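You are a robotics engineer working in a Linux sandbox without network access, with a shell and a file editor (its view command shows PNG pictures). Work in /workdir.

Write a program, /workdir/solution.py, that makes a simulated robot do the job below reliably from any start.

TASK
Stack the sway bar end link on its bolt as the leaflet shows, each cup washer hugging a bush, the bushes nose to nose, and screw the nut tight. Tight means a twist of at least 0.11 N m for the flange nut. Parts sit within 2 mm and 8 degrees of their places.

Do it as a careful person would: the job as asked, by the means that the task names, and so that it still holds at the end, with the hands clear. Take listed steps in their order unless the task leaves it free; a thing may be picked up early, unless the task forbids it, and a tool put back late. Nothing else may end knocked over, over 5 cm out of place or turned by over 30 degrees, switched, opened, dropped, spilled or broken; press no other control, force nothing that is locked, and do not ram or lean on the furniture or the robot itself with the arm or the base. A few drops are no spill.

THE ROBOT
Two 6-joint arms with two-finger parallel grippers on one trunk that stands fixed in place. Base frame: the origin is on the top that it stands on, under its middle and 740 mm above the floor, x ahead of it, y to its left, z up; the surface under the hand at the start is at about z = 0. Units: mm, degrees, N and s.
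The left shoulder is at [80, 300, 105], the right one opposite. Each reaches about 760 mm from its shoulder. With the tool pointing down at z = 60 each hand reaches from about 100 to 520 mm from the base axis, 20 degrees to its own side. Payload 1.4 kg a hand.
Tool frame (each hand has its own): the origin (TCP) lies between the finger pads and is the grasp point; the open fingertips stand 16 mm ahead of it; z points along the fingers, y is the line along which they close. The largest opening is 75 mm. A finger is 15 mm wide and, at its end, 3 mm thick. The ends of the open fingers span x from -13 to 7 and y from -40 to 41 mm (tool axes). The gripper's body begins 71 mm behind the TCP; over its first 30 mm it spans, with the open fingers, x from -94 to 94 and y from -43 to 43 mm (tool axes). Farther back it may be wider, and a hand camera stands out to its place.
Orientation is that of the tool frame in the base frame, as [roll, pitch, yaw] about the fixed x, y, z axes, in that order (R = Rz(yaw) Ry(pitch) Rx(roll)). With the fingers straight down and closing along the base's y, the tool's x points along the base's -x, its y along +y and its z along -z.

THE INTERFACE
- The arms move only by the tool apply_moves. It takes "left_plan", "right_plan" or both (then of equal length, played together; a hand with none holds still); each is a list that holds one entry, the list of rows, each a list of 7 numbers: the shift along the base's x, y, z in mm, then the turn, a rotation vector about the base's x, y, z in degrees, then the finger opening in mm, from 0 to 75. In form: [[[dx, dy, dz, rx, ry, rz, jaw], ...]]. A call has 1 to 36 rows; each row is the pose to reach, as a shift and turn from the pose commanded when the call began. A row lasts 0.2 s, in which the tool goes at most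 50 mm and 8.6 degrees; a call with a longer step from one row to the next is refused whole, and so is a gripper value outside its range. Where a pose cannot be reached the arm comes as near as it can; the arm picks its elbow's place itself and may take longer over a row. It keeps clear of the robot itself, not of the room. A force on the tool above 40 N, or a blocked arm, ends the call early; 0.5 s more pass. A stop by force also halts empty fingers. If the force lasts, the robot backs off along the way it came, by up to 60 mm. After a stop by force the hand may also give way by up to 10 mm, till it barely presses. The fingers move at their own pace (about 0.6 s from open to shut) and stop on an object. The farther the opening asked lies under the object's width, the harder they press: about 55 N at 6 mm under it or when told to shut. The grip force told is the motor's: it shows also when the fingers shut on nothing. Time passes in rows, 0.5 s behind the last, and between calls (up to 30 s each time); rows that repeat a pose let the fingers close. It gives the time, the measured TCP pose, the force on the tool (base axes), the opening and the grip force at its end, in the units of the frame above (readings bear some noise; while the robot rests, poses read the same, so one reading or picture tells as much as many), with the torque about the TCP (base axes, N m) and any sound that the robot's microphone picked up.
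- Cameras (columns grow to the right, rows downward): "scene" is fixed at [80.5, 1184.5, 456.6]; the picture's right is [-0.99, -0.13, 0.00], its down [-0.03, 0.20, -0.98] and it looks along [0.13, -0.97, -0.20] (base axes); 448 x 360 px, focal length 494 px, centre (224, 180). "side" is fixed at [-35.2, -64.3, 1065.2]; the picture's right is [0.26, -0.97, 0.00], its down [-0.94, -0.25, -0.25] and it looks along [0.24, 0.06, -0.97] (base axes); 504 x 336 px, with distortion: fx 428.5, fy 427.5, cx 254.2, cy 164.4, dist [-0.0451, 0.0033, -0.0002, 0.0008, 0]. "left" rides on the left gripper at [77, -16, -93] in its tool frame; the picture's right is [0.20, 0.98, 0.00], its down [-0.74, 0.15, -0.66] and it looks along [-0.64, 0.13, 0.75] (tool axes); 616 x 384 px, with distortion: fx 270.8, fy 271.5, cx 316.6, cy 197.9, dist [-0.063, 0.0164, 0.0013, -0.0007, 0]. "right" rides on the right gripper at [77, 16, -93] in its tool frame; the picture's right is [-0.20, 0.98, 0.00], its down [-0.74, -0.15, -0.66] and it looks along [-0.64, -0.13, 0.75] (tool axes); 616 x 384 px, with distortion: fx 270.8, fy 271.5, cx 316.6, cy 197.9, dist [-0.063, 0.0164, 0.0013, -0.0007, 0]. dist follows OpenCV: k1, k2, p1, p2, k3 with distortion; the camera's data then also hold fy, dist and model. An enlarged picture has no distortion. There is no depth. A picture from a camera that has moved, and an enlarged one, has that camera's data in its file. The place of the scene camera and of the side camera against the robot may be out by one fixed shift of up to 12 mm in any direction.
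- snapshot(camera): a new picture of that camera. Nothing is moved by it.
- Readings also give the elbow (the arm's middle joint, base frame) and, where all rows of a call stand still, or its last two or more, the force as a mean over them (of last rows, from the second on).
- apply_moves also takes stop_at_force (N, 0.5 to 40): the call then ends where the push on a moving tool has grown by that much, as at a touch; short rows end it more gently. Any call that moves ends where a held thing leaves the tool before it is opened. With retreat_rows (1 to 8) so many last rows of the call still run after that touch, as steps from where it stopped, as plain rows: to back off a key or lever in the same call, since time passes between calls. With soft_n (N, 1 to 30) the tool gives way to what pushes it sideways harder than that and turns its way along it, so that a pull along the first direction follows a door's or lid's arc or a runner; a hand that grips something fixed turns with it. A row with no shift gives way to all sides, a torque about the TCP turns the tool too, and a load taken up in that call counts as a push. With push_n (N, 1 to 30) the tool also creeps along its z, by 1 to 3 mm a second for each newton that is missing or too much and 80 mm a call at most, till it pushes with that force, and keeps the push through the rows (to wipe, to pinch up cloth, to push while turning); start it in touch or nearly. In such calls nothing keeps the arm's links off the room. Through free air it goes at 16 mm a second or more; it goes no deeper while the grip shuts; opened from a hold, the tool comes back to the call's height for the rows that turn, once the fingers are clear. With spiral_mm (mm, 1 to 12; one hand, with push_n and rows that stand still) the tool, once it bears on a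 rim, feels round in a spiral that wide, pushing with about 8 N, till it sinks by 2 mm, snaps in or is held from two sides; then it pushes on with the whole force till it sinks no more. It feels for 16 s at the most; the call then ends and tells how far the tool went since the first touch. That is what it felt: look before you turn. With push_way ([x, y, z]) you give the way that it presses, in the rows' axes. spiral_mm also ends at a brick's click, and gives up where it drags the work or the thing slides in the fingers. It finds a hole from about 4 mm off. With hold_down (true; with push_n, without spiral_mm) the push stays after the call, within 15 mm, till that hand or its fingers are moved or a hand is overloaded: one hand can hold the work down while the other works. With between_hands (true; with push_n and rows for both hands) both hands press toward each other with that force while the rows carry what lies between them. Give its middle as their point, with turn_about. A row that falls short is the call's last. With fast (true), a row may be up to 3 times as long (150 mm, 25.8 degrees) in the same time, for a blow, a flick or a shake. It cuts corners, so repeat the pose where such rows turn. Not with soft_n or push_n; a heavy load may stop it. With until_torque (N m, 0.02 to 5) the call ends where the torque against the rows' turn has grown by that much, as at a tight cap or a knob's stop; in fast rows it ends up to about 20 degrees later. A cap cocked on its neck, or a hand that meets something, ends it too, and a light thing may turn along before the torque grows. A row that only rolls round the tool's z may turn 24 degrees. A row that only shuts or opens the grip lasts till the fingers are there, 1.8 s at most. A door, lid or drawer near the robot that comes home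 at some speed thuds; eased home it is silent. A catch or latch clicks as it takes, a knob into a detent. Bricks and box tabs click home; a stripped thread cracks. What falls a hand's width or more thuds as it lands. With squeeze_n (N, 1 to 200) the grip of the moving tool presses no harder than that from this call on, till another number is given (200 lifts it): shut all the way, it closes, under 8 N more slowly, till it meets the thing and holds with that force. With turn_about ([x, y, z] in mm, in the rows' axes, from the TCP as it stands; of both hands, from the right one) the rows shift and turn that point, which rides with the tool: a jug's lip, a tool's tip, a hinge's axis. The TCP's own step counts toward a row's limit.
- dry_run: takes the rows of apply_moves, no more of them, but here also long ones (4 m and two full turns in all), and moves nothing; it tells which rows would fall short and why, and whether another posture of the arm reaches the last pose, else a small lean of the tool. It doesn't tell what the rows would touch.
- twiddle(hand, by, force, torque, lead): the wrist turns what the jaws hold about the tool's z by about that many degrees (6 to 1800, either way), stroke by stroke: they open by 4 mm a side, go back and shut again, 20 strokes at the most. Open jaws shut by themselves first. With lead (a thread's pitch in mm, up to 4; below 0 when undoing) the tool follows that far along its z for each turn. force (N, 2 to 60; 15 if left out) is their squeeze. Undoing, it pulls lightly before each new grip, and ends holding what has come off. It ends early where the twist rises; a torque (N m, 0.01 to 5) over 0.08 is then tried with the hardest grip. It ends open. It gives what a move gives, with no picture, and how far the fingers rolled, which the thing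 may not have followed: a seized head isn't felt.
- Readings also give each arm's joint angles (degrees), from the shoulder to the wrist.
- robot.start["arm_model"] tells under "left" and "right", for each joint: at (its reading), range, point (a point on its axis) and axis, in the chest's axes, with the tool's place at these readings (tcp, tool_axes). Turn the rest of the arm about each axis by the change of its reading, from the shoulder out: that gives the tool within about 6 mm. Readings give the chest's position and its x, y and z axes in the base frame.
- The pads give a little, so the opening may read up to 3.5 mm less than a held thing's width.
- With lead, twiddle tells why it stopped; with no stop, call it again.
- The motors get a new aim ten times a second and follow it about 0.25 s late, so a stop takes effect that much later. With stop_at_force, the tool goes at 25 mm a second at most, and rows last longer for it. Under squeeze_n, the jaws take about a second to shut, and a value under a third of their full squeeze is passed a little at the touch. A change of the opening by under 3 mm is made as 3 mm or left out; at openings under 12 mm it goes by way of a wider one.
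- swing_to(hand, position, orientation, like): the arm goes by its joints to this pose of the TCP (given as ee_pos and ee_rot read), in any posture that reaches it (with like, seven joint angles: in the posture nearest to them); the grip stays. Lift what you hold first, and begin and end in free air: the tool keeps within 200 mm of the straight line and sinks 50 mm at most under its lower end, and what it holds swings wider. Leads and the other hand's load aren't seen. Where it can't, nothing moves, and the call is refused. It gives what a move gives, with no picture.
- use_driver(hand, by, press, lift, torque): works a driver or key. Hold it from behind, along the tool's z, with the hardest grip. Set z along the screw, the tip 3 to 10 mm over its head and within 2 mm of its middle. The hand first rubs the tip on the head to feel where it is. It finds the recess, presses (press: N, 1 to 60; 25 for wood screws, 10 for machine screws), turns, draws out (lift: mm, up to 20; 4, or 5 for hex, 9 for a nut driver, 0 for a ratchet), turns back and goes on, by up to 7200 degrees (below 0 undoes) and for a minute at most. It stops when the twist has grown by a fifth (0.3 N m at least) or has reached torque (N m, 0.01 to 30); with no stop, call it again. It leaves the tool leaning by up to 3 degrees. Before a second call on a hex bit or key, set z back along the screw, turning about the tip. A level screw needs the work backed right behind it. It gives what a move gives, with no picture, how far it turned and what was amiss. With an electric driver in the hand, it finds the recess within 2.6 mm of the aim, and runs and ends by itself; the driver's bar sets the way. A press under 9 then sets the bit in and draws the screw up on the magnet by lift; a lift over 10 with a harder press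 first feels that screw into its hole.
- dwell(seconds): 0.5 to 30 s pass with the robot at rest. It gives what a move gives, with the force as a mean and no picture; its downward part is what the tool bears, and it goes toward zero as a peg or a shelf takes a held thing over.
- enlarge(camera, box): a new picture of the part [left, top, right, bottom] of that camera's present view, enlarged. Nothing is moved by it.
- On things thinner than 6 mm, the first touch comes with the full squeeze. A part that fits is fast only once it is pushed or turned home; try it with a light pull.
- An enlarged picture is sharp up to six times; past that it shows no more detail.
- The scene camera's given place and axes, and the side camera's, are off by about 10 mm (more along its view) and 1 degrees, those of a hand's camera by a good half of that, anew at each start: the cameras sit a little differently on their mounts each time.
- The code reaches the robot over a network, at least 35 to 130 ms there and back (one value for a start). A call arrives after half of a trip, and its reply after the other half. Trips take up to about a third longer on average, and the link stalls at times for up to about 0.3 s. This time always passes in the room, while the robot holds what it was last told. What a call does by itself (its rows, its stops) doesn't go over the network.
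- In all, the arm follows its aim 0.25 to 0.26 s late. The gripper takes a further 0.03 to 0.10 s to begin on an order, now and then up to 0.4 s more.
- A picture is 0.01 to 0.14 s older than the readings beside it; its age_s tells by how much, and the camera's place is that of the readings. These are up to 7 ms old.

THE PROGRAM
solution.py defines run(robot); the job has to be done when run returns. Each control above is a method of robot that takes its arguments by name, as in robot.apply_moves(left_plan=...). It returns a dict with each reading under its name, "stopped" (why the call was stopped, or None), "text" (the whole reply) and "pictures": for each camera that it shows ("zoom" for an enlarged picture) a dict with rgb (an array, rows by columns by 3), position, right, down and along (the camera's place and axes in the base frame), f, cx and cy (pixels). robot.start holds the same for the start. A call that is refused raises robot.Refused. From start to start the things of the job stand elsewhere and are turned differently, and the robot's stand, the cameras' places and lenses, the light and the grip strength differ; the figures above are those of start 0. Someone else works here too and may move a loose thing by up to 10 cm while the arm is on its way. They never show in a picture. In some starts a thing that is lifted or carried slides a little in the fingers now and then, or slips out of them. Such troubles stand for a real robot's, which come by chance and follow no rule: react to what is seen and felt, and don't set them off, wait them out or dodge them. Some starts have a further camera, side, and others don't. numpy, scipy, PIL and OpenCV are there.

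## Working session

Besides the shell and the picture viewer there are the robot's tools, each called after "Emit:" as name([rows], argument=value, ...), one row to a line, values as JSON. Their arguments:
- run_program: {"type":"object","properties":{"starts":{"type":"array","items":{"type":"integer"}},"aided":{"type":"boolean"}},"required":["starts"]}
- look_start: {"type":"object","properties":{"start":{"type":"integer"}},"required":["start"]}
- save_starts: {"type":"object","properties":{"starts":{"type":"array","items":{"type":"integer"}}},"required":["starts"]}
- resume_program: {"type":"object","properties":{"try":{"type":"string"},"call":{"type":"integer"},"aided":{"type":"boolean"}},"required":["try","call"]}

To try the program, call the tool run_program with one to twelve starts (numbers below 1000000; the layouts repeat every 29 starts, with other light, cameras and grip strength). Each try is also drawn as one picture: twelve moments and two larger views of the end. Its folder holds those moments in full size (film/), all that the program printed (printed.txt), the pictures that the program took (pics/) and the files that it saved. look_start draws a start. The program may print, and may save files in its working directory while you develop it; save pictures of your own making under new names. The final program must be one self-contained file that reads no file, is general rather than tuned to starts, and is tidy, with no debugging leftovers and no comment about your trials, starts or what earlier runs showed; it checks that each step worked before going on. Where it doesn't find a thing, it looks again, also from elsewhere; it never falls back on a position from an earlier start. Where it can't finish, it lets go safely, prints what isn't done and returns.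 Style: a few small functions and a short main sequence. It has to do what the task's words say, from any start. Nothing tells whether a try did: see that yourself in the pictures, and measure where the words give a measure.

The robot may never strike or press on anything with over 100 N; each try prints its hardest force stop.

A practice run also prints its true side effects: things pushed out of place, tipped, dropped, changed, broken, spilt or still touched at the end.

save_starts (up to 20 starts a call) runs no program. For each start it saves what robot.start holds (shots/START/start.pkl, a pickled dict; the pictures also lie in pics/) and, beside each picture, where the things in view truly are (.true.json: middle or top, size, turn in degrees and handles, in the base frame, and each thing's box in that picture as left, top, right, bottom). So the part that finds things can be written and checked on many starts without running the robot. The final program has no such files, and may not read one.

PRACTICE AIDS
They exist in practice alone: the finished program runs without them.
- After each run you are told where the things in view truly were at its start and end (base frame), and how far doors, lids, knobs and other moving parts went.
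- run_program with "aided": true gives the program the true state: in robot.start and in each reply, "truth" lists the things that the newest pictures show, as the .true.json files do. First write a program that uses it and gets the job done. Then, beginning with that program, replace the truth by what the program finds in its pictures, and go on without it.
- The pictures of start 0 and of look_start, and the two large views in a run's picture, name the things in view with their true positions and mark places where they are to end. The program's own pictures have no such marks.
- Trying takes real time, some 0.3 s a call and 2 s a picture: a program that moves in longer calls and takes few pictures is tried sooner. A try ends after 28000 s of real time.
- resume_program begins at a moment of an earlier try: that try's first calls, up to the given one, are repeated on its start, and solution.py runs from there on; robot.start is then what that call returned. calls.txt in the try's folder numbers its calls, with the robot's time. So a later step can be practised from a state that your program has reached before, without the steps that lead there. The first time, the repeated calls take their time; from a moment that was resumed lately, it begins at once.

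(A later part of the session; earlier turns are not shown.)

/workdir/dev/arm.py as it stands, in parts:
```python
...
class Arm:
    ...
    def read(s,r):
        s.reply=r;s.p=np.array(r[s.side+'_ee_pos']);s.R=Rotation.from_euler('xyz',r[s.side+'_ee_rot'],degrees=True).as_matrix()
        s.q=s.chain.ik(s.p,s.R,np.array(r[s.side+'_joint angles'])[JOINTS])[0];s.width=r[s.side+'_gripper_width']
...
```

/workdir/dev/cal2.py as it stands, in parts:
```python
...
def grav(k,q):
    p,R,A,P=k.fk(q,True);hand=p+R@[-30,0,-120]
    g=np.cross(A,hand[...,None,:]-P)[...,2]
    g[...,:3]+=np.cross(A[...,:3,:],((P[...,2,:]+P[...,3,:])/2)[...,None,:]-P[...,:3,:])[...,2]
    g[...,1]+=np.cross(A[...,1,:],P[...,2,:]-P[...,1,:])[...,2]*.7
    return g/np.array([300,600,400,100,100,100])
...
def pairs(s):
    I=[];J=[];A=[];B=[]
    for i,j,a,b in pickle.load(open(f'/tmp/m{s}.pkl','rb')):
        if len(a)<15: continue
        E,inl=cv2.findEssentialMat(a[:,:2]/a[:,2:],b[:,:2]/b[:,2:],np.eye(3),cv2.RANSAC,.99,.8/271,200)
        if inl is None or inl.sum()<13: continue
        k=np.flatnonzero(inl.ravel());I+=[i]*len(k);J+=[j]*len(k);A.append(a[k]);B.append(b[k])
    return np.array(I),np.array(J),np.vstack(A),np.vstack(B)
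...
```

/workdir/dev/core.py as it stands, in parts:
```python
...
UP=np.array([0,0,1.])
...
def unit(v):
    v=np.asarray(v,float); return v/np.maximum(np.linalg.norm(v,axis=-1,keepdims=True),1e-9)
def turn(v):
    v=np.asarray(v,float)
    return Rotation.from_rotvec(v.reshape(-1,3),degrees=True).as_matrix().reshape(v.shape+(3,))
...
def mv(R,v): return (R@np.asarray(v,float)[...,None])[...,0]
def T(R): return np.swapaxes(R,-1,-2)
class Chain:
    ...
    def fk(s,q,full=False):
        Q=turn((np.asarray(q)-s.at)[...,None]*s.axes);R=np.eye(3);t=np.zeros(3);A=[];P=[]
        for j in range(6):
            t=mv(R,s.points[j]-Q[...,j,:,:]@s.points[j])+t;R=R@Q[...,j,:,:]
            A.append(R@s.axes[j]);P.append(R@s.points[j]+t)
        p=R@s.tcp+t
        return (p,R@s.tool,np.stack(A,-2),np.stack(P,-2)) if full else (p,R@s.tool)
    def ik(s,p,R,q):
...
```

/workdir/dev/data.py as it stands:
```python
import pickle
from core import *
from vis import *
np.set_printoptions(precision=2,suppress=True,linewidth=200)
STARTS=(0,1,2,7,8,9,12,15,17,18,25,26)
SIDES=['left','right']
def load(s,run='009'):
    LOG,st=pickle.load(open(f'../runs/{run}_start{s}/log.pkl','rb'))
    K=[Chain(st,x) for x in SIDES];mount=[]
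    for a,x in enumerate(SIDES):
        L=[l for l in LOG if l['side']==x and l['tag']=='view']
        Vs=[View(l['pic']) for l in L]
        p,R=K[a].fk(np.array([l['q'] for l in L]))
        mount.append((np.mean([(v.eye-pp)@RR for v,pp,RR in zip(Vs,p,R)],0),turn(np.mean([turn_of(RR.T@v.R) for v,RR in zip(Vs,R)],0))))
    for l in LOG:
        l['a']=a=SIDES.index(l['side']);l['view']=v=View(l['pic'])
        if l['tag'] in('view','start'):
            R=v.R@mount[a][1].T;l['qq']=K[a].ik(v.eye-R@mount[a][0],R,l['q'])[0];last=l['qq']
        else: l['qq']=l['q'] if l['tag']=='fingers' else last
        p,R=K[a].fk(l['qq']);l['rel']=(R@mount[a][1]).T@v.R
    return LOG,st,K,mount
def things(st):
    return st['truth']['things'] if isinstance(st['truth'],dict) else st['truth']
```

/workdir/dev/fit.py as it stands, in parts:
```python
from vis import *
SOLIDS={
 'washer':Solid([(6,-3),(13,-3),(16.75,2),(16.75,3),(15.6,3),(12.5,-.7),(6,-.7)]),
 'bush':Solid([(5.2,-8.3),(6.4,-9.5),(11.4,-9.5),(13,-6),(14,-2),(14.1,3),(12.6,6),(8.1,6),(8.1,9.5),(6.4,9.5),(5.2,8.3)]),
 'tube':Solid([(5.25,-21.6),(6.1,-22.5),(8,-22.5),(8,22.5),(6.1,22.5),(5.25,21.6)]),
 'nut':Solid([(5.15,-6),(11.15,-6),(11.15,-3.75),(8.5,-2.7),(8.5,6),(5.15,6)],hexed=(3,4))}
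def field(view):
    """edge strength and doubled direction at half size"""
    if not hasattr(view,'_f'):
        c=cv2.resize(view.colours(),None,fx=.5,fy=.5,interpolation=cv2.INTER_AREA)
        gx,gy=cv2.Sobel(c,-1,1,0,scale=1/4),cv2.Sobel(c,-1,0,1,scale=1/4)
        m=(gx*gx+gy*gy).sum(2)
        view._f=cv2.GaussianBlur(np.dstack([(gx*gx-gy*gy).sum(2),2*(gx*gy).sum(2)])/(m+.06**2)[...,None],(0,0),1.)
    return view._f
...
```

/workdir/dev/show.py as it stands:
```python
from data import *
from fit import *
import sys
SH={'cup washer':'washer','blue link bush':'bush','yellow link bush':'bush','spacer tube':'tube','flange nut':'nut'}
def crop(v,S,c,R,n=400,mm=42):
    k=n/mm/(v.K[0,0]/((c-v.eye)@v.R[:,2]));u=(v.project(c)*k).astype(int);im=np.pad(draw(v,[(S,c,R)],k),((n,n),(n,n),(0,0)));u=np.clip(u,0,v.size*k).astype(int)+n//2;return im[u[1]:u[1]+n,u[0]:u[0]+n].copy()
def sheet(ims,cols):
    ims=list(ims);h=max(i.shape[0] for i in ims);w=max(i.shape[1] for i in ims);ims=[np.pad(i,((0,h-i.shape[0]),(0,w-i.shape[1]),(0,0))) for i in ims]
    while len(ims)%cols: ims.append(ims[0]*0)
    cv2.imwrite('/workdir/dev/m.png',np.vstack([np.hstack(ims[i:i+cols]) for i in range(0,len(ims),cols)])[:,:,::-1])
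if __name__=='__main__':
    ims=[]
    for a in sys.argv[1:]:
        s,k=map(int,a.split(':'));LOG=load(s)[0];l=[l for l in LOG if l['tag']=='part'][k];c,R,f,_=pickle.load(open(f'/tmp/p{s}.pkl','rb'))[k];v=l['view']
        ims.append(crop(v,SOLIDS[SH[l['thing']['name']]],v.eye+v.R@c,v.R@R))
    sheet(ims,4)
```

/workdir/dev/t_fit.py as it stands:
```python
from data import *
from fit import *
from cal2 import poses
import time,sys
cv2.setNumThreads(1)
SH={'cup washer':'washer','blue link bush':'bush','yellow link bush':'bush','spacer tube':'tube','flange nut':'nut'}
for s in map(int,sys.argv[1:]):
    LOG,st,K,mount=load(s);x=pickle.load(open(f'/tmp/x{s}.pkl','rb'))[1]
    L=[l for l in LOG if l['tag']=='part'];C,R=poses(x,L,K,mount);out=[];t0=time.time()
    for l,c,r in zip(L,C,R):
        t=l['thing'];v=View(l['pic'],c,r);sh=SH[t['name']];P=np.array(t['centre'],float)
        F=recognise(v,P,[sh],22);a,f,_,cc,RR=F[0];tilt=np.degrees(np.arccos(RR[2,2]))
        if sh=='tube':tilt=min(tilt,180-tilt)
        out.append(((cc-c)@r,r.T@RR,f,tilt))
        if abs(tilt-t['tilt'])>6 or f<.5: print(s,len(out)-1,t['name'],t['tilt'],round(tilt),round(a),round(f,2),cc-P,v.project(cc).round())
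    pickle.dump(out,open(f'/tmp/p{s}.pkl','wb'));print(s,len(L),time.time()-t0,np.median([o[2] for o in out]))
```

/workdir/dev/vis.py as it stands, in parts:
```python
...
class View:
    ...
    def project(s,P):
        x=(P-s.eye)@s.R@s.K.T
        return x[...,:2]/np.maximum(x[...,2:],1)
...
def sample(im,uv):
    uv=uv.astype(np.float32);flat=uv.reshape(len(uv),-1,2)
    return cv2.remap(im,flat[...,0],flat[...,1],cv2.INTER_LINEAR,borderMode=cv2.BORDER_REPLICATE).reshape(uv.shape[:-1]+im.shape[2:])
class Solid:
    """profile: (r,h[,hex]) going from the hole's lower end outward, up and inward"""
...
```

View /workdir/dev/m.png

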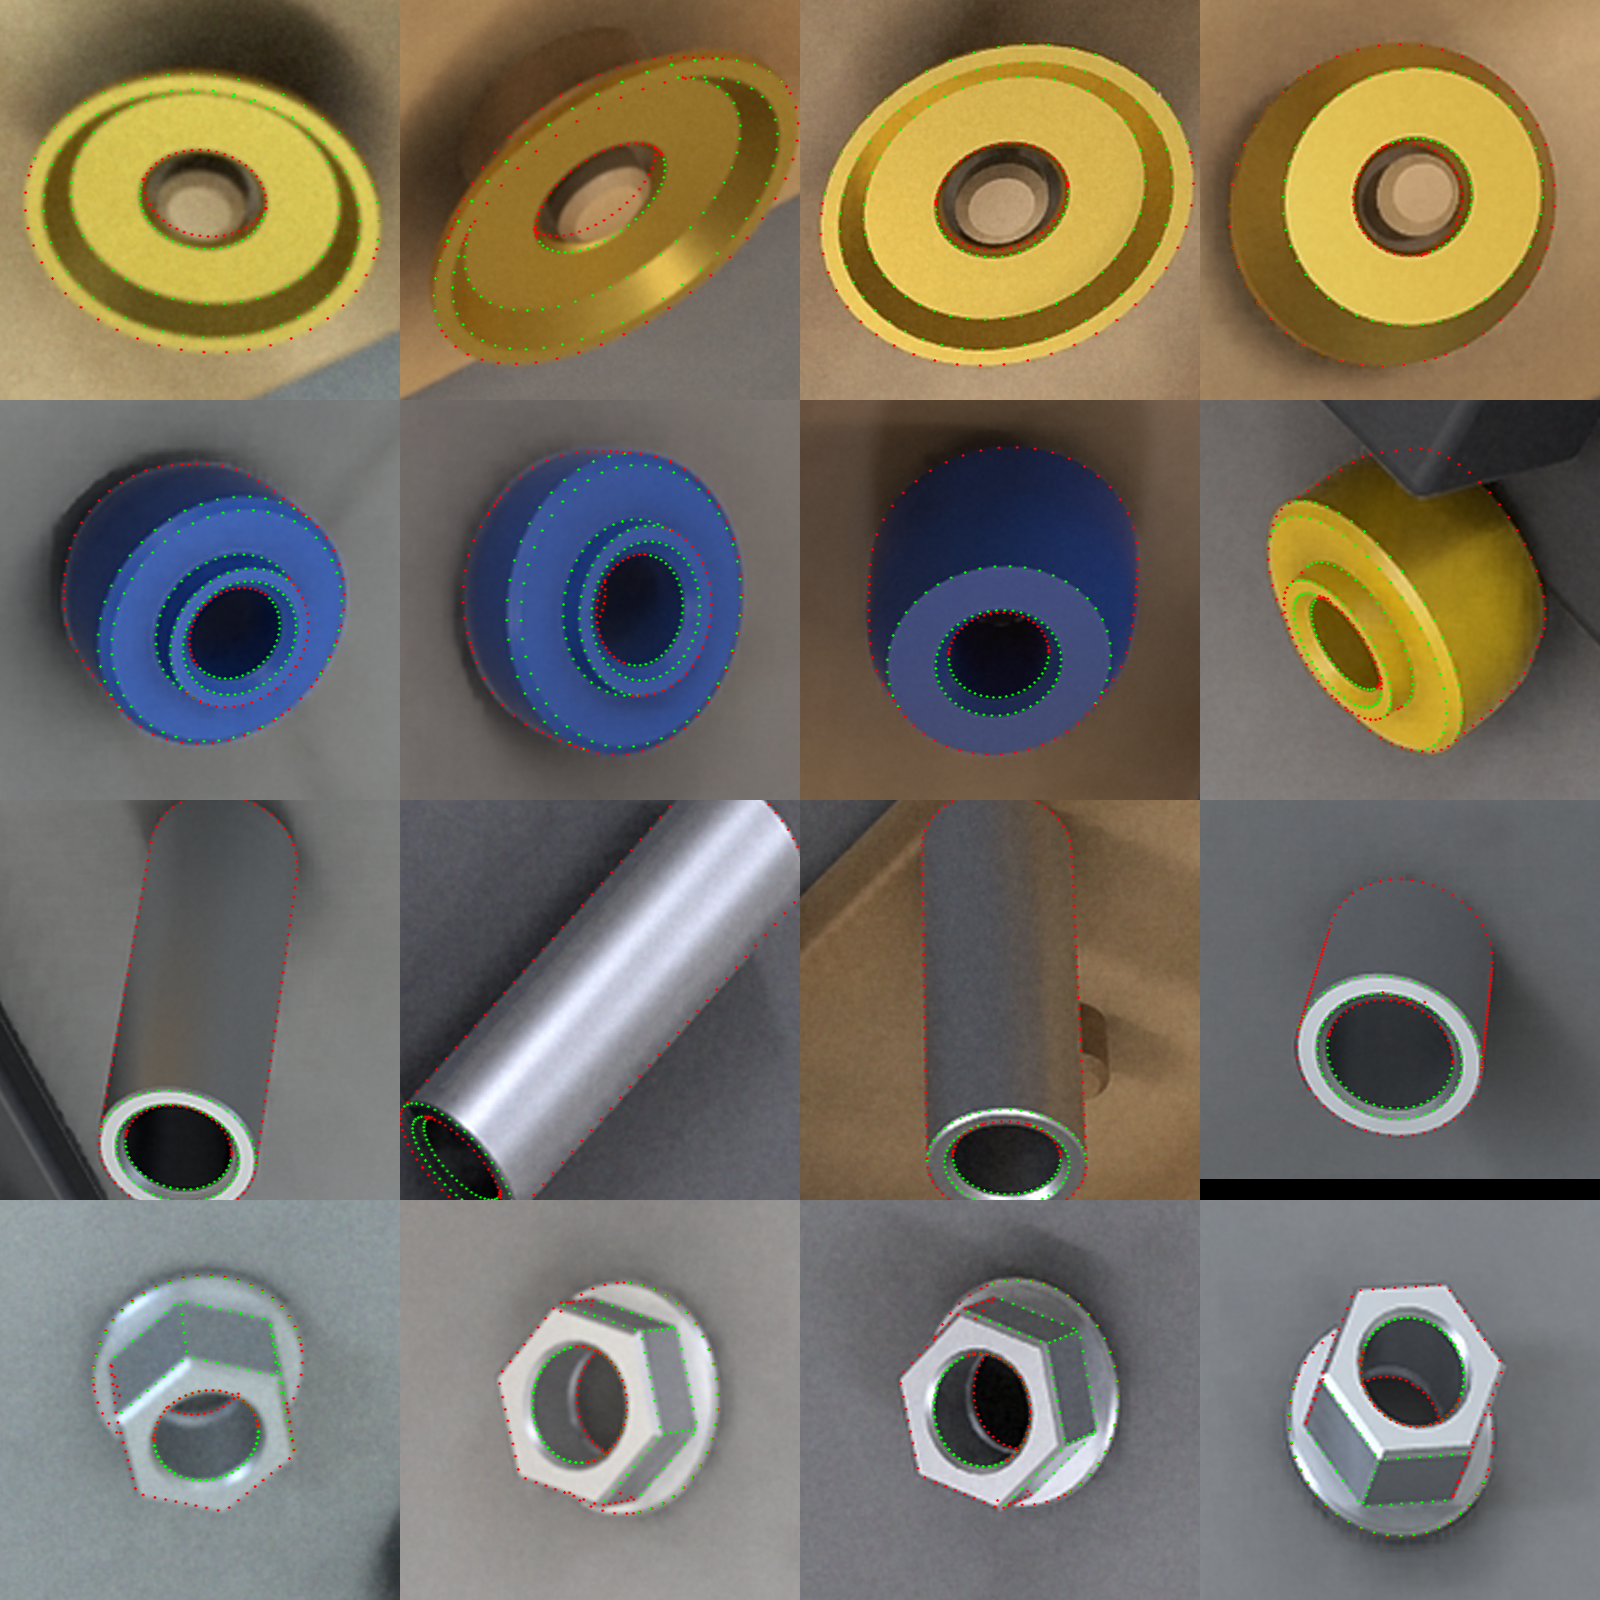

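```bash
cd /workdir/dev && python - <<'E'
s=open('fit.py').read()
a=s.index("SOLIDS={");b=s.index("def field")
s=s[:a]+"""SOLIDS={
 'washer':Solid([(6,-3),(13.15,-3),(16.75,3),(14.95,3),(12.8,-.4),(6,-.4)]),
 'bush':Solid([(5.15,-8.3),(6.4,-9.6),(11.4,-9.6),(13.35,-5.3),(13.85,0),(14,5.3),(13.05,6.6),(8.1,6.6),(7.85,9.5),(6.4,9.5),(5.15,8.2)]),
 'tube':Solid([(5.4,-21.6),(6.25,-22.5),(8,-22.5),(8,22.5),(6.25,22.5),(5.4,21.6)]),
 'nut':Solid([(5.4,-6),(11.1,-6),(11.1,-4.6),(8.45,-3.2),(8.45,5.7),(5.4,5.7)],hexed=(3,4))}
"""+s[b:]
open('fit.py','w').write(s)
E
sed -i 's/F=recognise(v,P,\[sh\],22)/F=recognise(v,P,[sh],35)/; s/or f<.5/or f<.45/' t_fit.py
export OMP_NUM_THREADS=1; (python t_fit.py 0 1 2 7 8 9 > /tmp/a.txt & python t_fit.py 12 15 17 18 25 26 > /tmp/b.txt; wait); cat /tmp/a.txt /tmp/b.txt; python -c "
from data import *
for t in things(load(2)[1]): print(t)"
```

```text
0 4 yellow link bush 82 99 1 0.35 [-4.45 -4.62 -7.8 ] [279. 185.]
0 9 yellow link bush 82 87 18 0.41 [-8.05  0.41 -0.69] [281. 210.]
0 20 5.642942428588867 0.7528937522679752
1 20 5.837049245834351 0.8019613773493202
2 15 flange nut 40 169 38 0.56 [-3.95 -5.49 -6.24] [381. 130.]
2 20 5.653132677078247 0.7599451994647152
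7 5 cup washer 180 1 124 0.85 [-35.8  -17.67  -4.77] [581. 118.]
7 10 cup washer 0 5 16 0.4 [ 36.1   -9.23 -25.83] [536. 282.]
7 19 yellow link bush 180 1 145 0.73 [ 29.12  26.36 -17.94] [ 73. 267.]
7 20 6.073615789413452 0.7333457175730045
8 20 6.1001808643341064 0.7578222582181882
9 6 spacer tube 0 4 0 0.35 [ 3.41  4.25 -8.49] [332. 203.]
9 20 6.110407829284668 0.7683431174468973
12 6 blue link bush 0 1 2 0.35 [-6.5   0.39 -4.07] [307. 185.]
12 20 5.884465456008911 0.7904795219633179
15 20 6.102338790893555 0.8049910338829075
17 20 6.12125301361084 0.7745490002197978
18 4 cup washer 180 0 132 0.84 [39.59  1.11  3.44] [ 63. 342.]
18 15 yellow link bush 31 31 20 0.43 [-12.34   3.68  -3.21] [353. 184.]
18 20 5.871492862701416 0.8003746069924604
25 13 spacer tube 90 88 -21 0.24 [-12.3  -11.24  -2.41] [374. 247.]
25 19 spacer tube 90 87 -10 0.29 [-11.46   2.9   -4.72] [346. 349.]
25 20 5.743993759155273 0.8046395644127107
26 20 6.10228705406189 0.77496339436176
{'name': 'cup washer', 'centre': [345.0, 230.0, 27.0], 'size': [34.0, 33.0, 6.0], 'yaw': -123.0, 'tilt': 0, 'foot_top_z': [24.0, 30.0]}
{'name': 'blue link bush', 'centre': [224.0, -127.0, 10.0], 'size': [29.0, 27.0, 19.0], 'yaw': -15.0, 'tilt': 0, 'foot_top_z': [0.0, 19.0]}
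{'name': 'blue link bush', 'centre': [354.0, -334.0, 22.0], 'size': [29.0, 27.0, 19.0], 'yaw': -66.0, 'tilt': 180, 'foot_top_z': [12.0, 31.0]}
{'name': 'cup washer', 'centre': [313.0, 179.0, 24.0], 'size': [34.0, 33.0, 6.0], 'yaw': -123.0, 'tilt': 180, 'foot_top_z': [21.0, 27.0]}
{'name': 'spacer tube', 'centre': [367.0, -12.0, 23.0], 'size': [16.0, 16.0, 45.0], 'yaw': -50.0, 'tilt': 0, 'foot_top_z': [0.0, 45.0]}
{'name': 'cup washer', 'centre': [360.0, 149.0, 27.0], 'size': [34.0, 33.0, 6.0], 'yaw': -123.0, 'tilt': 0, 'foot_top_z': [24.0, 30.0]}
{'name': 'yellow link bush', 'centre': [434.0, -211.0, 10.0], 'size': [29.0, 27.0, 19.0], 'yaw': 97.0, 'tilt': 180, 'foot_top_z': [0.0, 19.0]}
{'name': 'yellow link bush', 'centre': [405.0, -311.0, 22.0], 'size': [29.0, 27.0, 19.0], 'yaw': -66.0, 'tilt': 180, 'foot_top_z': [12.0, 31.0]}
{'name': 'cup washer', 'centre': [392.0, 199.0, 24.0], 'size': [34.0, 33.0, 6.0], 'yaw': -123.0, 'tilt': 180, 'foot_top_z': [21.0, 27.0]}
{'name': 'flange nut', 'centre': [265.0, -80.0, 11.0], 'size': [23.0, 23.0, 12.0], 'yaw': 31.0, 'tilt': 40, 'foot_top_z': [-3.0, 25.0]}
{'name': 'bush board', 'centre': [355.0, -268.0, 11.0], 'size': [180.0, 116.0, 21.0], 'yaw': -66.0, 'tilt': 0, 'foot_top_z': [0.0, 21.0]}
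{'name': 'washer board', 'centre': [336.0, 164.0, 15.0], 'size': [180.0, 116.0, 29.0], 'yaw': -123.0, 'tilt': 0, 'foot_top_z': [0.0, 29.0]}
{'name': 'end link leaflet', 'centre': [594.0, 19.0, 133.0], 'size': [420.0, 193.0, 265.0], 'yaw': -94.0, 'tilt': 0, 'foot_top_z': [0.0, 265.0]}
```

```bash
cd /workdir/dev && cat > cal3.py <<'E'
from data import *
from cal2 import pairs,grav
import sys
SH={'cup washer':0,'blue link bush':1,'yellow link bush':1,'spacer tube':2,'flange nut':3}
def build():
  D={}
  for s in STARTS:
    LOG,st,K,mount=load(s);V=[l for l in LOG if l['tag']=='view'];L=[l for l in LOG if l['tag']=='part'];P=[]
    for l,(c,R,f,tilt) in zip(L,pickle.load(open(f'/tmp/p{s}.pkl','rb'))):
        t=l['thing']
        if abs(tilt-t['tilt'])<5 and f>.5 and t['tilt'] in(0,180):
            P.append((l['a']*12+l['i'],c,R[:,2]*np.sign(l['view'].R[2]@R[:,2]),np.array(t['centre'][:2]+[np.mean(t['foot_top_z'])]),SH[t['name']]))
    D[s]=dict(K=K,mount=mount,q=np.array([l['qq'] for l in V]),aim=np.array([K[l['a']].ik(*l['aim'],l['qq'])[0] for l in V]),PP=pairs(s),P=[np.array(x) for x in zip(*P)])
  pickle.dump(D,open('/tmp/D.pkl','wb'))
if __name__=='__main__':
  if 'b' in sys.argv: build()
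  D=pickle.load(open('/tmp/D.pkl','rb'))
  def run(d,pr):
    K,mount,q=d['K'],d['mount'],d['q'].reshape(2,12,6);g=np.array([grav(K[a],q[a]) for a in(0,1)]);lag=np.tanh((d['aim']-d['q'])/.1).reshape(2,12,6)
    I,J,A,B=d['PP'];vi,c,ax,X,sh=d['P'];n=len(pr);pr=np.tile(pr,2);x=np.zeros(2*n)
    cnt=np.bincount(I*100+J);pw=1/np.sqrt(1+cnt[I*100+J]/30)
    def errs(x):
        C=[];R=[]
        for a in (0,1):
            y=x.reshape(2,-1)[a];p,r=K[a].fk(q[a]+y[:6]+y[12:18]*g[a]+y[18:24]*np.tanh(g[a]*8)+y[24:30]*lag[a]);Rb=turn(y[33:36]);b=K[a].points[0]
            C.append((p+r@(mount[a][0]+y[6:9])-b)@Rb.T+b+y[30:33]);R.append(Rb@r@turn(y[9:12])@mount[a][1])
        C=np.vstack(C);R=np.vstack(R)
        a=mv(R[I],A);b=mv(R[J],B);t=unit(C[J]-C[I]);na=np.cross(t,a);nb=np.cross(t,b)
        ray=unit(mv(R[vi],c));dd=X-C[vi]
        return (na*b).sum(1)/np.sqrt((na**2+nb**2).sum(1)+1e-4)*271,np.cross(ray,dd),np.linalg.norm(c,axis=1)/np.linalg.norm(dd,axis=1),np.degrees(mv(R[vi],ax)[:,:2])
    act=np.flatnonzero(pr>.01)
    for s in (20,10,5,2,1,.7,.5,.5,.4,.4):
        e=errs(x);w=pw/np.sqrt(1+(e[0]/s)**2)/s;f=lambda e:np.r_[e[0]*w,e[1].ravel()/.25];r=f(e)
        Jm=np.array([(f(errs(x+.01*np.eye(2*n)[k]))-r)/.01 for k in act]).T
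        x[act]-=np.linalg.solve(Jm.T@Jm+np.diag(pr[act]**-2.),Jm.T@r+x[act]/pr[act]**2)
    return x.reshape(2,-1),errs(x),sh
  b=[2]*6+[5]*3+[.5]*3;z=[0]*6;gg=[0]+[1.5]*5
  for name,pr in dict(base=b+z+z+z+z,sag=b+gg+z+z+z,tanh=b+gg+gg+z+z,lag=b+gg+z+[.5]*6+z,both=b+gg+gg+[.5]*6+z,stand=b+gg+gg+[.5]*6+[5]*3+[1]*3).items():
    O=[run(D[s],np.array(pr,float)) for s in STARTS];E=[np.concatenate([o[1][k] for o in O]) for k in range(4)];sh=np.concatenate([o[2] for o in O]);X=np.vstack([o[0] for o in O])
    print(name,np.median(np.abs(E[0])).round(3),np.percentile(np.linalg.norm(E[1],axis=1),[50,90]),'scale',[(float(np.median(E[2][sh==k]).round(3)),float(E[2][sh==k].std().round(3))) for k in range(4)],'tilt',[float(np.median(np.linalg.norm(E[3][sh==k],axis=1)).round(1)) for k in range(4)])
    if name in('sag','both','stand'):print(X.mean(0).reshape(-1,12),X.std(0).reshape(-1,12),sep='\n')
E
export OMP_NUM_THREADS=1; time python cal3.py b
```

```text
base 0.772 [1.51 3.96] scale [(0.989, 0.014), (0.994, 0.012), (1.009, 0.017), (1.019, 0.011)] tilt [1.5, 1.4, 1.6, 2.5]
sag 0.527 [1.28 3.46] scale [(0.992, 0.016), (0.994, 0.014), (1.011, 0.018), (1.021, 0.015)] tilt [1.4, 1.5, 1.5, 2.6]
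[[-0.14  0.98 -3.77  1.58  0.2  -0.31 -0.3  -1.72  4.71  0.12  0.23  0.  ]
 [ 0.    0.01 -1.94 -0.55 -1.4  -1.19  0.    0.    0.    0.    0.    0.  ]
 [ 0.    0.    0.    0.    0.    0.    0.    0.    0.    0.    0.    0.  ]]
[[ 0.92  3.38  6.74  3.8   1.29  2.5   8.35  4.8  13.76  0.91  0.84  0.16]
 [ 0.    2.49  3.14  1.4   2.22  4.42  0.    0.    0.    0.    0.    0.  ]
 [ 0.    0.    0.    0.    0.    0.    0.    0.    0.    0.    0.    0.  ]]
tanh 0.493 [1.22 2.95] scale [(0.991, 0.013), (0.994, 0.014), (1.011, 0.018), (1.018, 0.012)] tilt [1.3, 1.4, 1.5, 2.4]
lag 0.371 [0.89 1.98] scale [(0.991, 0.011), (0.996, 0.009), (1.01, 0.013), (1.02, 0.009)] tilt [1.4, 1.2, 1.2, 2.5]
both 0.344 [0.81 2.  ] scale [(0.993, 0.01), (0.996, 0.01), (1.009, 0.012), (1.019, 0.008)] tilt [1.5, 1.1, 1.3, 2.6]
[[-0.11  0.84 -1.41  0.95  0.29 -0.28 -0.46 -0.98  3.09  0.13  0.31 -0.01]
 [ 0.   -0.08 -1.19 -0.31 -2.    0.2   0.    0.15  0.82 -0.08  0.28 -0.31]
 [-0.01 -0.01  0.03 -0.04  0.06 -0.04  0.    0.    0.    0.    0.    0.  ]]
[[0.96 2.45 3.03 1.91 1.5  2.38 5.52 4.14 9.1  0.54 0.61 0.16]
 [0.   1.3  2.76 1.22 2.73 0.7  0.   0.62 1.74 1.37 0.8  0.61]
 [0.41 0.36 0.25 0.1  0.34 0.28 0.   0.   0.   0.   0.   0.  ]]
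stand 0.159 [0.34 0.6 ] scale [(0.993, 0.004), (1.0, 0.005), (1.009, 0.005), (1.022, 0.007)] tilt [1.4, 0.7, 1.3, 2.6]
[[ 0.03 -0.2   0.5  -0.02  0.13 -0.23 -1.22 -1.36  0.6   0.07  0.27 -0.  ]
 [ 0.   -0.63  0.14 -0.3  -1.75  0.25  0.    0.05 -0.28 -0.17  0.18 -0.08]
 [-0.09 -0.11 -0.    0.01  0.   -0.12  2.98 -0.   -0.1  -0.07 -0.65  0.02]]
[[ 0.39  0.47  0.69  1.47  1.48  2.48  4.22  3.89  5.87  0.27  0.34  0.17]
 [ 0.    0.29  0.54  0.33  0.92  0.52  0.    0.14  0.39  1.08  0.23  0.21]
 [ 0.06  0.15  0.11  0.06  0.04  0.08 10.34  3.1   3.39  0.2   0.42  0.1 ]]
real	1m4.650s
user	1m4.947s
sys	0m0.713s
```

```bash
cd /workdir/dev && python - <<'E'
s=open('cal3.py').read()
a=s.index("  for name,pr in dict")
open('cal3.py','w').write(s[:a]+"""  for s in STARTS:
    x,e,sh=run(D[s],np.array(b+gg+gg+[.5]*6+[10]*3+[1]*3,float));print(s,np.median(abs(e[0])).round(2),np.linalg.norm(e[1],axis=1).max().round(1));print(np.c_[x[:,:12],x[:,30:]])
""")
E
export OMP_NUM_THREADS=1; time python cal3.py
```

```text
0 0.16 0.6
[[ -0.06   0.     1.26  -0.19   0.06  -0.76   7.6    0.25 -10.79   0.19  -0.28   0.02   3.26  -1.7    0.79  -0.19  -1.35   0.02]
 [ -0.42   0.16   0.03   0.97  -1.71  -3.06   0.15  -1.38  -2.32  -0.09   0.01  -0.16   6.    -0.34  -3.72  -0.06  -1.33  -0.11]]
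1 0.16 0.6
[[ 0.43 -1.2   0.79 -1.67  2.98 -3.05 -4.59 -4.75  2.37 -0.14  0.    0.3  -5.7  -7.41  6.48 -0.18 -0.26 -0.12]
 [ 0.2  -0.13 -0.31  0.39  1.5  -2.2   7.02 -5.8  -8.59 -0.06  0.21  0.    2.17  3.59 -2.52 -0.08 -0.31  0.05]]
2 0.15 0.5
[[ 0.07 -0.68  1.63 -2.24 -0.16 -0.56  1.49 -5.35  3.75  0.64  0.37  0.14 -6.49  0.4   8.07  0.03 -0.31 -0.02]
 [ 0.48 -0.18  0.75  1.3   1.89 -0.09 -2.46  2.26 -7.34  0.28 -0.25 -0.06 12.8   1.79 -0.8  -0.06 -0.73  0.12]]
7 0.18 0.6
[[ -1.32  -0.19  -0.11  -3.56  -3.02  -0.42  -4.9    4.68   1.81  -0.2   -0.23  -0.06 -24.45   0.16   5.18   0.17   0.14   0.33]
 [ -0.4   -0.54   0.73   0.88  -0.76   3.39  -5.1   -5.21   6.81   0.08   0.41   0.31  13.5   -0.68   2.07  -0.02  -0.48  -0.1 ]]
8 0.14 0.7
[[ 0.01  0.45  0.31 -0.01 -1.38  8.17 -3.63 -6.46 -3.54 -0.16  0.25 -0.36  4.96  8.31 -0.96  0.17 -0.86 -0.  ]
 [ 0.49  0.24  0.63 -1.57  2.23 -0.11  1.64 -1.95  6.03  0.08  0.85  0.04 -5.36  2.46  5.45  0.11 -0.21  0.12]]
9 0.16 0.6
[[ -0.27  -0.44   0.89   0.32  -1.03  -0.35   3.78  -6.97  -7.93  -0.29   0.13   0.16  -1.19   0.32   0.47   0.11  -0.94   0.07]
 [  0.46  -0.24   0.51  -1.81   1.37  -0.66  -6.14  -3.6    2.02  -0.38   0.49   0.02 -11.85   0.5   -2.44  -0.01  -1.26   0.11]]
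12 0.16 0.8
[[-0.08  0.    0.73  0.76  0.49 -1.96  0.38 -1.73  2.29  0.2   0.32  0.16  5.28 -4.24  2.85  0.23 -1.18  0.03]
 [ 0.3  -0.07  0.8   0.3   0.57 -1.92 -1.3   1.47  7.04  0.76  0.12 -0.16  7.63  2.89 -1.8  -0.16 -0.46  0.08]]
15 0.17 0.7
[[-0.03  0.23 -0.98  1.06  0.05  1.88 -3.39  0.4   3.61  0.22  0.71 -0.11 11.95  1.01 -5.31 -0.18 -0.21  0.03]
 [ 0.18 -0.32  0.5   0.65  0.2  -0.11 -8.4   8.29  6.08  0.08  0.66 -0.21  9.41  2.71 -1.38 -0.59 -0.61  0.05]]
17 0.16 1.0
[[ 0.02  0.34  0.15 -0.7  -0.55 -2.49 -0.72 -5.26 -7.48 -0.02  0.47  0.27  1.29 -1.11 -4.41 -0.08 -1.12 -0.02]
 [-0.42 -0.52  1.85  1.18 -2.14  2.82 -4.48 -0.    6.27  0.19  0.49  0.16 12.8  -5.39  0.43 -0.33 -0.93 -0.1 ]]
18 0.16 0.6
[[-0.02 -0.59  0.4   3.05  0.83  2.18  4.7  -0.53  6.42  0.52 -0.04 -0.14 17.4  -0.77 -1.99 -0.01 -0.14  0.  ]
 [ 0.39 -1.47  1.81  0.62  1.88 -1.35  0.24  3.37  7.71  0.06  0.34 -0.15  8.33  2.25  2.89 -0.24 -0.28  0.1 ]]
25 0.17 0.8
[[ 0.16  0.18  0.06 -0.88  0.01  0.97  1.74 -6.4   2.81  0.09 -0.1   0.06  4.5   0.14 -0.36 -0.18 -0.84 -0.01]
 [ 0.06 -0.59  0.64  1.85 -1.68 -2.66 -2.33 -0.06 -9.16 -0.21  0.74 -0.17 17.67 -2.11 -5.45 -0.39 -0.21  0.01]]
26 0.14 0.7
[[  0.42   0.36  -0.27   0.79   1.72  -0.97  -8.03   2.25   2.48   0.02   0.82   0.04   6.12  -2.81  -3.57   0.19  -1.21  -0.09]
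 [  0.04   0.44  -0.88  -1.92  -0.25  -2.17  -2.62   0.02   3.38  -0.17  -0.12  -0.14 -18.    -0.13  -3.37   0.22  -0.49   0.01]]
real	0m11.392s
user	0m11.254s
sys	0m0.128s
```

```bash
cd /workdir/dev && cat > cal4.py <<'E'
from data import *
from cal2 import grav
import sys
D=pickle.load(open('/tmp/D.pkl','rb'))
SC=np.array([.993,1,1.009,1.022])
def run(d,pr,x0,mode):
    K,mount,q=d['K'],d['mount'],d['q'].reshape(2,12,6);g=np.array([grav(K[a],q[a]) for a in(0,1)]);lag=np.tanh((d['aim']-d['q'])/.1).reshape(2,12,6)
    I,J,A,B=d['PP'];vi,c,ax,X,sh=d['P'];c=c/SC[sh][:,None];n=len(pr);pr=np.tile(pr,2);x0=np.tile(x0,2);x=x0.copy()
    cnt=np.bincount(I*100+J);pw=1/np.sqrt(1+cnt[I*100+J]/30)
    u,v=np.nonzero(np.triu(np.abs(X[:,None]-X).max(2)==0,1))
    def errs(x):
        C=[];R=[]
        for a in (0,1):
            y=x.reshape(2,-1)[a];p,r=K[a].fk(q[a]+y[:6]+y[12:18]*g[a]+y[18:24]*np.tanh(g[a]*8)+y[24:30]*lag[a]);Rb=turn(y[33:36]);b=K[a].points[0]
            C.append((p+r@(mount[a][0]+y[6:9])-b)@Rb.T+b+y[30:33]);R.append(Rb@r@turn(y[9:12])@mount[a][1])
        C=np.vstack(C);R=np.vstack(R)
        a=mv(R[I],A);b=mv(R[J],B);t=unit(C[J]-C[I]);na=np.cross(t,a);nb=np.cross(t,b)
        ray=unit(mv(R[vi],c));dd=X-C[vi];P=C[vi]+mv(R[vi],c)
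        return (na*b).sum(1)/np.sqrt((na**2+nb**2).sum(1)+1e-4)*271,np.cross(ray,dd),P,np.degrees(mv(R[vi],ax)[:,:2]),ray,C,R
    act=np.flatnonzero(pr>.001)
    for s in (20,10,5,2,1,.7,.5,.4,.3,.3):
        e=errs(x);w=pw/np.sqrt(1+(e[0]/s)**2)/s
        f=lambda e:np.r_[e[0]*w,e[1].ravel()/.25*(mode=='truth'),(e[2][:,2]-X[:,2])/1.5*(mode=='z'),(e[2][u]-e[2][v]).ravel()/1.5*(mode=='z')];r=f(e)
        Jm=np.array([(f(errs(x+.01*np.eye(2*n)[k]))-r)/.01 for k in act]).T
        x[act]-=np.linalg.solve(Jm.T@Jm+np.diag(pr[act]**-2.),Jm.T@r+(x-x0)[act]/pr[act]**2)
    e=errs(x);P=e[2];E=P-X;m=X.mean(0);G=np.zeros((len(X),3,4));G[:,:,:3]=np.eye(3);G[:,:,3]=np.cross(UP,X-m)
    t=np.linalg.lstsq(G.reshape(-1,4),E.ravel())[0];E2=E-G@t
    return x.reshape(2,-1),e,E2,t,np.linalg.norm(np.cross(E2,e[4]),axis=1)
if __name__=='__main__':
  x0=np.zeros(36);x0[12:18]=[0,-.6,0,-.3,-1.75,.25];x0[22]=.18;x0[24:30]=[-.09,-.1,0,0,0,-.12];x0[34]=-.6
  b=[.6,.7,1,2,2,2.5]+[5]*3+[.4]*3;z=[0]*6;B=[10,4,4,.3,.5,.15]
  for name,pr in dict(full=b+[0,.4,.6,.4,1,.5]+[0,.15,.4,1,.25,.2]+[.06,.15,.1,.06,.04,.08]+B,sag=b+[0,.4,.6,.4,1,.5]+z+z+B,sag1=b+[0,0,0,0,1,0]+z+z+B).items():
   for mode in('truth','none','z'):
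    O=[run(D[s],np.array(pr,float),x0,mode) for s in STARTS];E=np.concatenate([o[4] for o in O]);X=np.vstack([o[0] for o in O])
    print(name,mode,np.median(np.abs(np.concatenate([o[1][0] for o in O]))).round(3),np.percentile(E,[50,90,100]),'z',np.array([o[3][2] for o in O]).round(1),'z rms',np.concatenate([o[2][:,2] for o in O]).std().round(2))
    if mode=='truth':print(X.mean(0).reshape(-1,12),X.std(0).reshape(-1,12),sep='\n')
E
export OMP_NUM_THREADS=1; time python cal4.py
```

```text
full truth 0.158 [0.41 0.76 1.15] z [-1.  -0.2 -0.3  1.7  0.1  0.3  0.4  1.1  0.2 -0.7  0.1  0.1] z rms 1.41
[[ 0.04 -0.17  0.51  0.04  0.12 -0.25 -1.18 -1.33  0.86  0.07  0.28  0.  ]
 [ 0.   -0.58 -0.   -0.34 -1.86  0.25  0.    0.04 -0.08 -0.15  0.18 -0.05]
 [-0.09 -0.09  0.    0.01  0.   -0.12  2.98 -0.04 -0.   -0.04 -0.67  0.01]]
[[ 0.45  0.41  0.65  1.85  1.46  2.56  4.3   3.9   6.08  0.28  0.34  0.08]
 [ 0.    0.22  0.39  0.26  0.77  0.13  0.    0.11  0.1   0.68  0.2   0.13]
 [ 0.05  0.09  0.07  0.04  0.03  0.07 10.44  3.07  3.01  0.18  0.37  0.03]]
full none 0.15 [0.79 2.05 3.5 ] z [-2.1 -1.3 -3.9  0.6 -2.7 -0.1 -2.   2.7 -0.5 -0.5  2.8  1.2] z rms 1.43
full z 0.151 [0.7  1.52 2.59] z [-0.  -0.  -0.   0.  -0.   0.  -0.   0.1  0.   0.   0.   0. ] z rms 1.18
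sag truth 0.192 [0.53 0.94 1.45] z [-0.5  0.  -0.   1.5 -0.8  1.1  0.4  0.3  0.4  0.4  0.1  0.9] z rms 1.4
[[ 0.03 -0.17  0.44  0.32  0.09 -0.27 -1.22 -1.37  0.71  0.08  0.28  0.  ]
 [ 0.   -0.57 -0.03 -0.28 -1.82  0.29  0.    0.    0.    0.    0.18  0.  ]
 [-0.09 -0.1   0.    0.    0.   -0.12  3.2  -0.18 -0.38 -0.   -0.68  0.01]]
[[ 0.47  0.49  1.3   2.61  1.46  2.53  4.26  3.9   6.19  0.28  0.35  0.09]
 [ 0.    0.26  0.67  0.26  0.45  0.58  0.    0.    0.    0.    0.    0.  ]
 [ 0.    0.    0.    0.    0.    0.   10.23  2.96  4.2   0.18  0.39  0.03]]
sag none 0.184 [0.92 1.89 5.14] z [-1.9 -1.7 -0.2 -0.3 -1.6  1.9 -1.1  5.7 -1.2  0.5  5.3  0.6] z rms 1.41
sag z 0.184 [0.86 1.62 4.72] z [-0.  -0.   0.  -0.  -0.   0.  -0.   0.1 -0.   0.   0.1  0. ] z rms 1.19
sag1 truth 0.207 [0.57 0.99 1.51] z [-0.3  0.  -0.2  1.6 -0.8  1.   0.5 -0.3  0.3  0.3  0.3  0.8] z rms 1.42
[[ 0.02 -0.21  0.56  0.27  0.09 -0.29 -1.28 -1.4   0.79  0.08  0.29  0.  ]
 [ 0.   -0.6   0.   -0.3  -1.91  0.25  0.    0.    0.    0.    0.18  0.  ]
 [-0.09 -0.1   0.    0.    0.   -0.12  3.22 -0.14 -0.03  0.01 -0.67  0.01]]
[[ 0.45  0.32  0.48  2.42  1.47  2.52  4.24  3.97  6.14  0.29  0.36  0.09]
 [ 0.    0.    0.    0.    0.29  0.    0.    0.    0.    0.    0.    0.  ]
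 [ 0.    0.    0.    0.    0.    0.   10.45  2.97  2.81  0.16  0.4   0.03]]
sag1 none 0.198 [0.95 1.9  4.44] z [-0.8 -2.1 -0.4 -1.1 -1.7 -1.1 -0.2  2.9 -0.7  2.6  4.1 -0.2] z rms 1.43
sag1 z 0.198 [0.87 1.67 4.26] z [ 0.  -0.   0.  -0.  -0.  -0.  -0.   0.1 -0.   0.   0.  -0. ] z rms 1.26
real	1m9.639s
user	1m9.402s
sys	0m0.224s
```

```bash
cd /workdir/dev && cat > t_fing.py <<'E'
from cal4 import *
from show import sheet
x0=np.zeros(36);x0[12:18]=[0,-.6,0,-.3,-1.75,.25];x0[22]=.18;x0[24:30]=[-.09,-.1,0,0,0,-.12];x0[34]=-.6
b=[.6,.7,1,2,2,2.5]+[5]*3+[.4]*3;z=[0]*6;B=[10,4,4,.3,.5,.15]
pr=np.array(b+[0,.4,.6,.4,1,.5]+z+z+B,float);ims=[];XS={}
for s in STARTS:
    x=run(D[s],pr,x0,'none')[0];LOG,st,K,mount=load(s);XS[s]=x
    for a in (0,1):
        l=[l for l in LOG if l['tag']=='fingers' and l['a']==a][1]
        v=View(l['pic'],mount[a][0]+x[a,6:9],turn(x[a,9:12])@mount[a][1])
        g=np.stack(np.meshgrid(np.arange(-17,17,.125),np.arange(9,-10,-.125)[::-1]),-1)
        P=np.dstack([g[...,1],g[...,0],np.full(g.shape[:2],16.)]);im=sample(v.rgb,v.project(P)).copy()
        for yy in(-10,0,10): im[:,int((yy+17)*8),0]=255
        for xx in(-5,0,5): im[int((xx+10)*8),::3,1]=255
        cv2.putText(im,f"{s} {a} {l['w']}",(2,12),0,.45,(255,255,255));ims.append(im)
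sheet(ims,6);pickle.dump(XS,open('/tmp/XS.pkl','wb'))
E
export OMP_NUM_THREADS=1; time python t_fing.py
```

```text
real	0m8.358s
user	0m8.548s
sys	0m0.678s
```

View /workdir/dev/m.png

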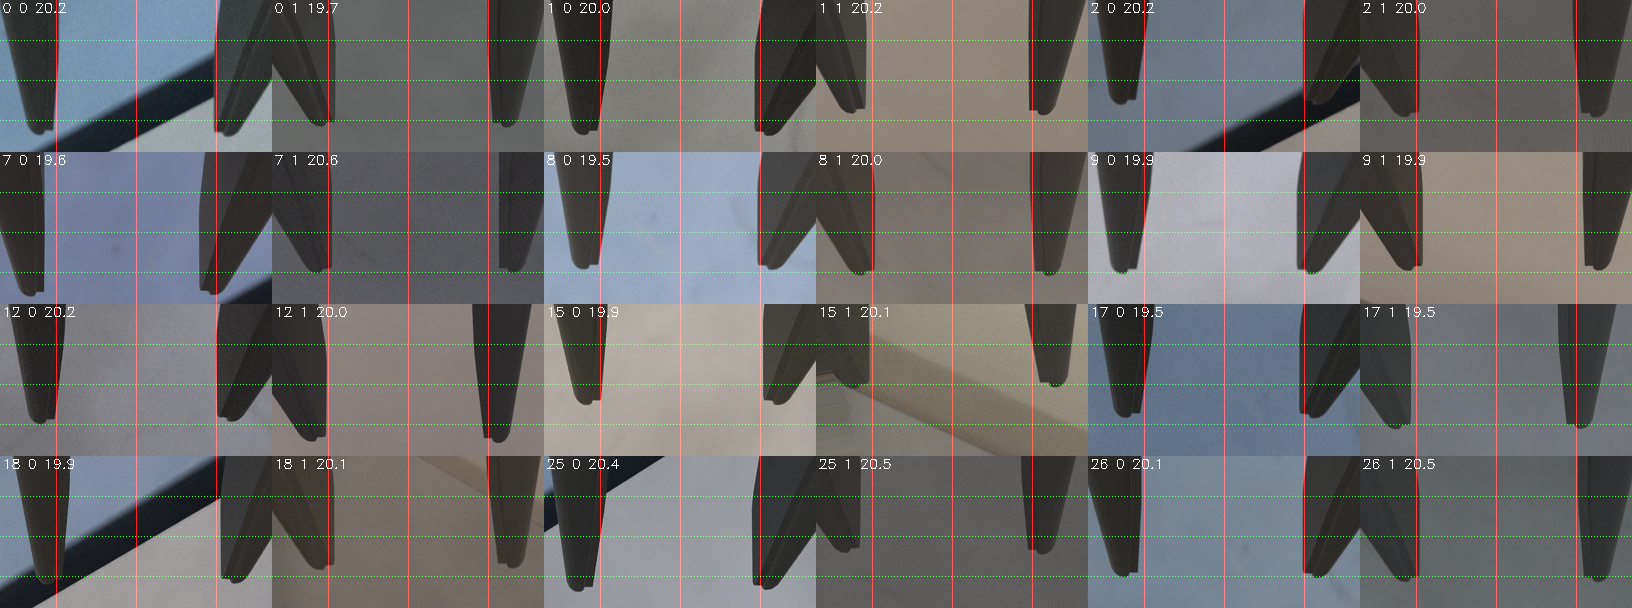

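```bash
cd /workdir
cd dev && cat > t_mos.py <<'E'
from cal4 import *
from show import sheet
XS=pickle.load(open('/tmp/XS.pkl','rb'))
def views(s):
    LOG,st,K,mount=load(s);out=[]
    for l in LOG:
        if l['tag']!='view':continue
        a=l['a'];y=XS[s][a];g=grav(K[a],l['qq']);p,r=K[a].fk(l['qq']+y[:6]+y[12:18]*g+y[18:24]*np.tanh(g*8));Rb=turn(y[33:36]);b=K[a].points[0]
        out.append(View(l['pic'],(p+r@(mount[a][0]+y[6:9])-b)@Rb.T+b+y[30:33],Rb@r@turn(y[9:12])@mount[a][1]));out[-1].a=a
    return out,st
if __name__=='__main__':
  ims=[]
  for s in (2,1,25,7):
    V,st=views(s);X,Y=np.meshgrid(np.arange(640,0,-1.5),np.arange(650,-600,-1.5),indexing='ij');P=np.dstack([X,Y,X*0+10]);S=[]
    for a in (0,1):
        W=[v for v in V if v.a==a];m=cv2.dilate((np.percentile([v.rgb.mean(2) for v in W],80,axis=0)<.6*np.median([v.rgb for v in W])).astype(np.uint8),np.ones((9,9)))
        for v in W:
            uv=v.project(P);ok=(uv>4).all(2)&(uv<v.size-5).all(2)&(sample(m,uv)==0)&(unit(v.eye-P)[...,2]>.6)&((P-v.eye)@v.R[:,2]>50)
            S.append(np.where(ok[...,None],sample(v.rgb,uv),np.nan).astype(np.float32))
    S=np.array(S);n=np.isfinite(S[...,0]).sum(0);S.sort(0);im=np.take_along_axis(S,(np.maximum(n-1,0)//2)[None,...,None],0)[0];ims.append(np.nan_to_num(im).astype(np.uint8))
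  sheet(ims,2)
E
time python t_mos.py; df -h /workdir /tmp | tail -2; du -sh ../runs
```

```text
/dev/vda        252G  2.3G   79G   3% /
/dev/vda        252G  2.3G   79G   3% /
772M	../runs
real	0m6.003s
user	0m6.273s
sys	0m0.651s
```

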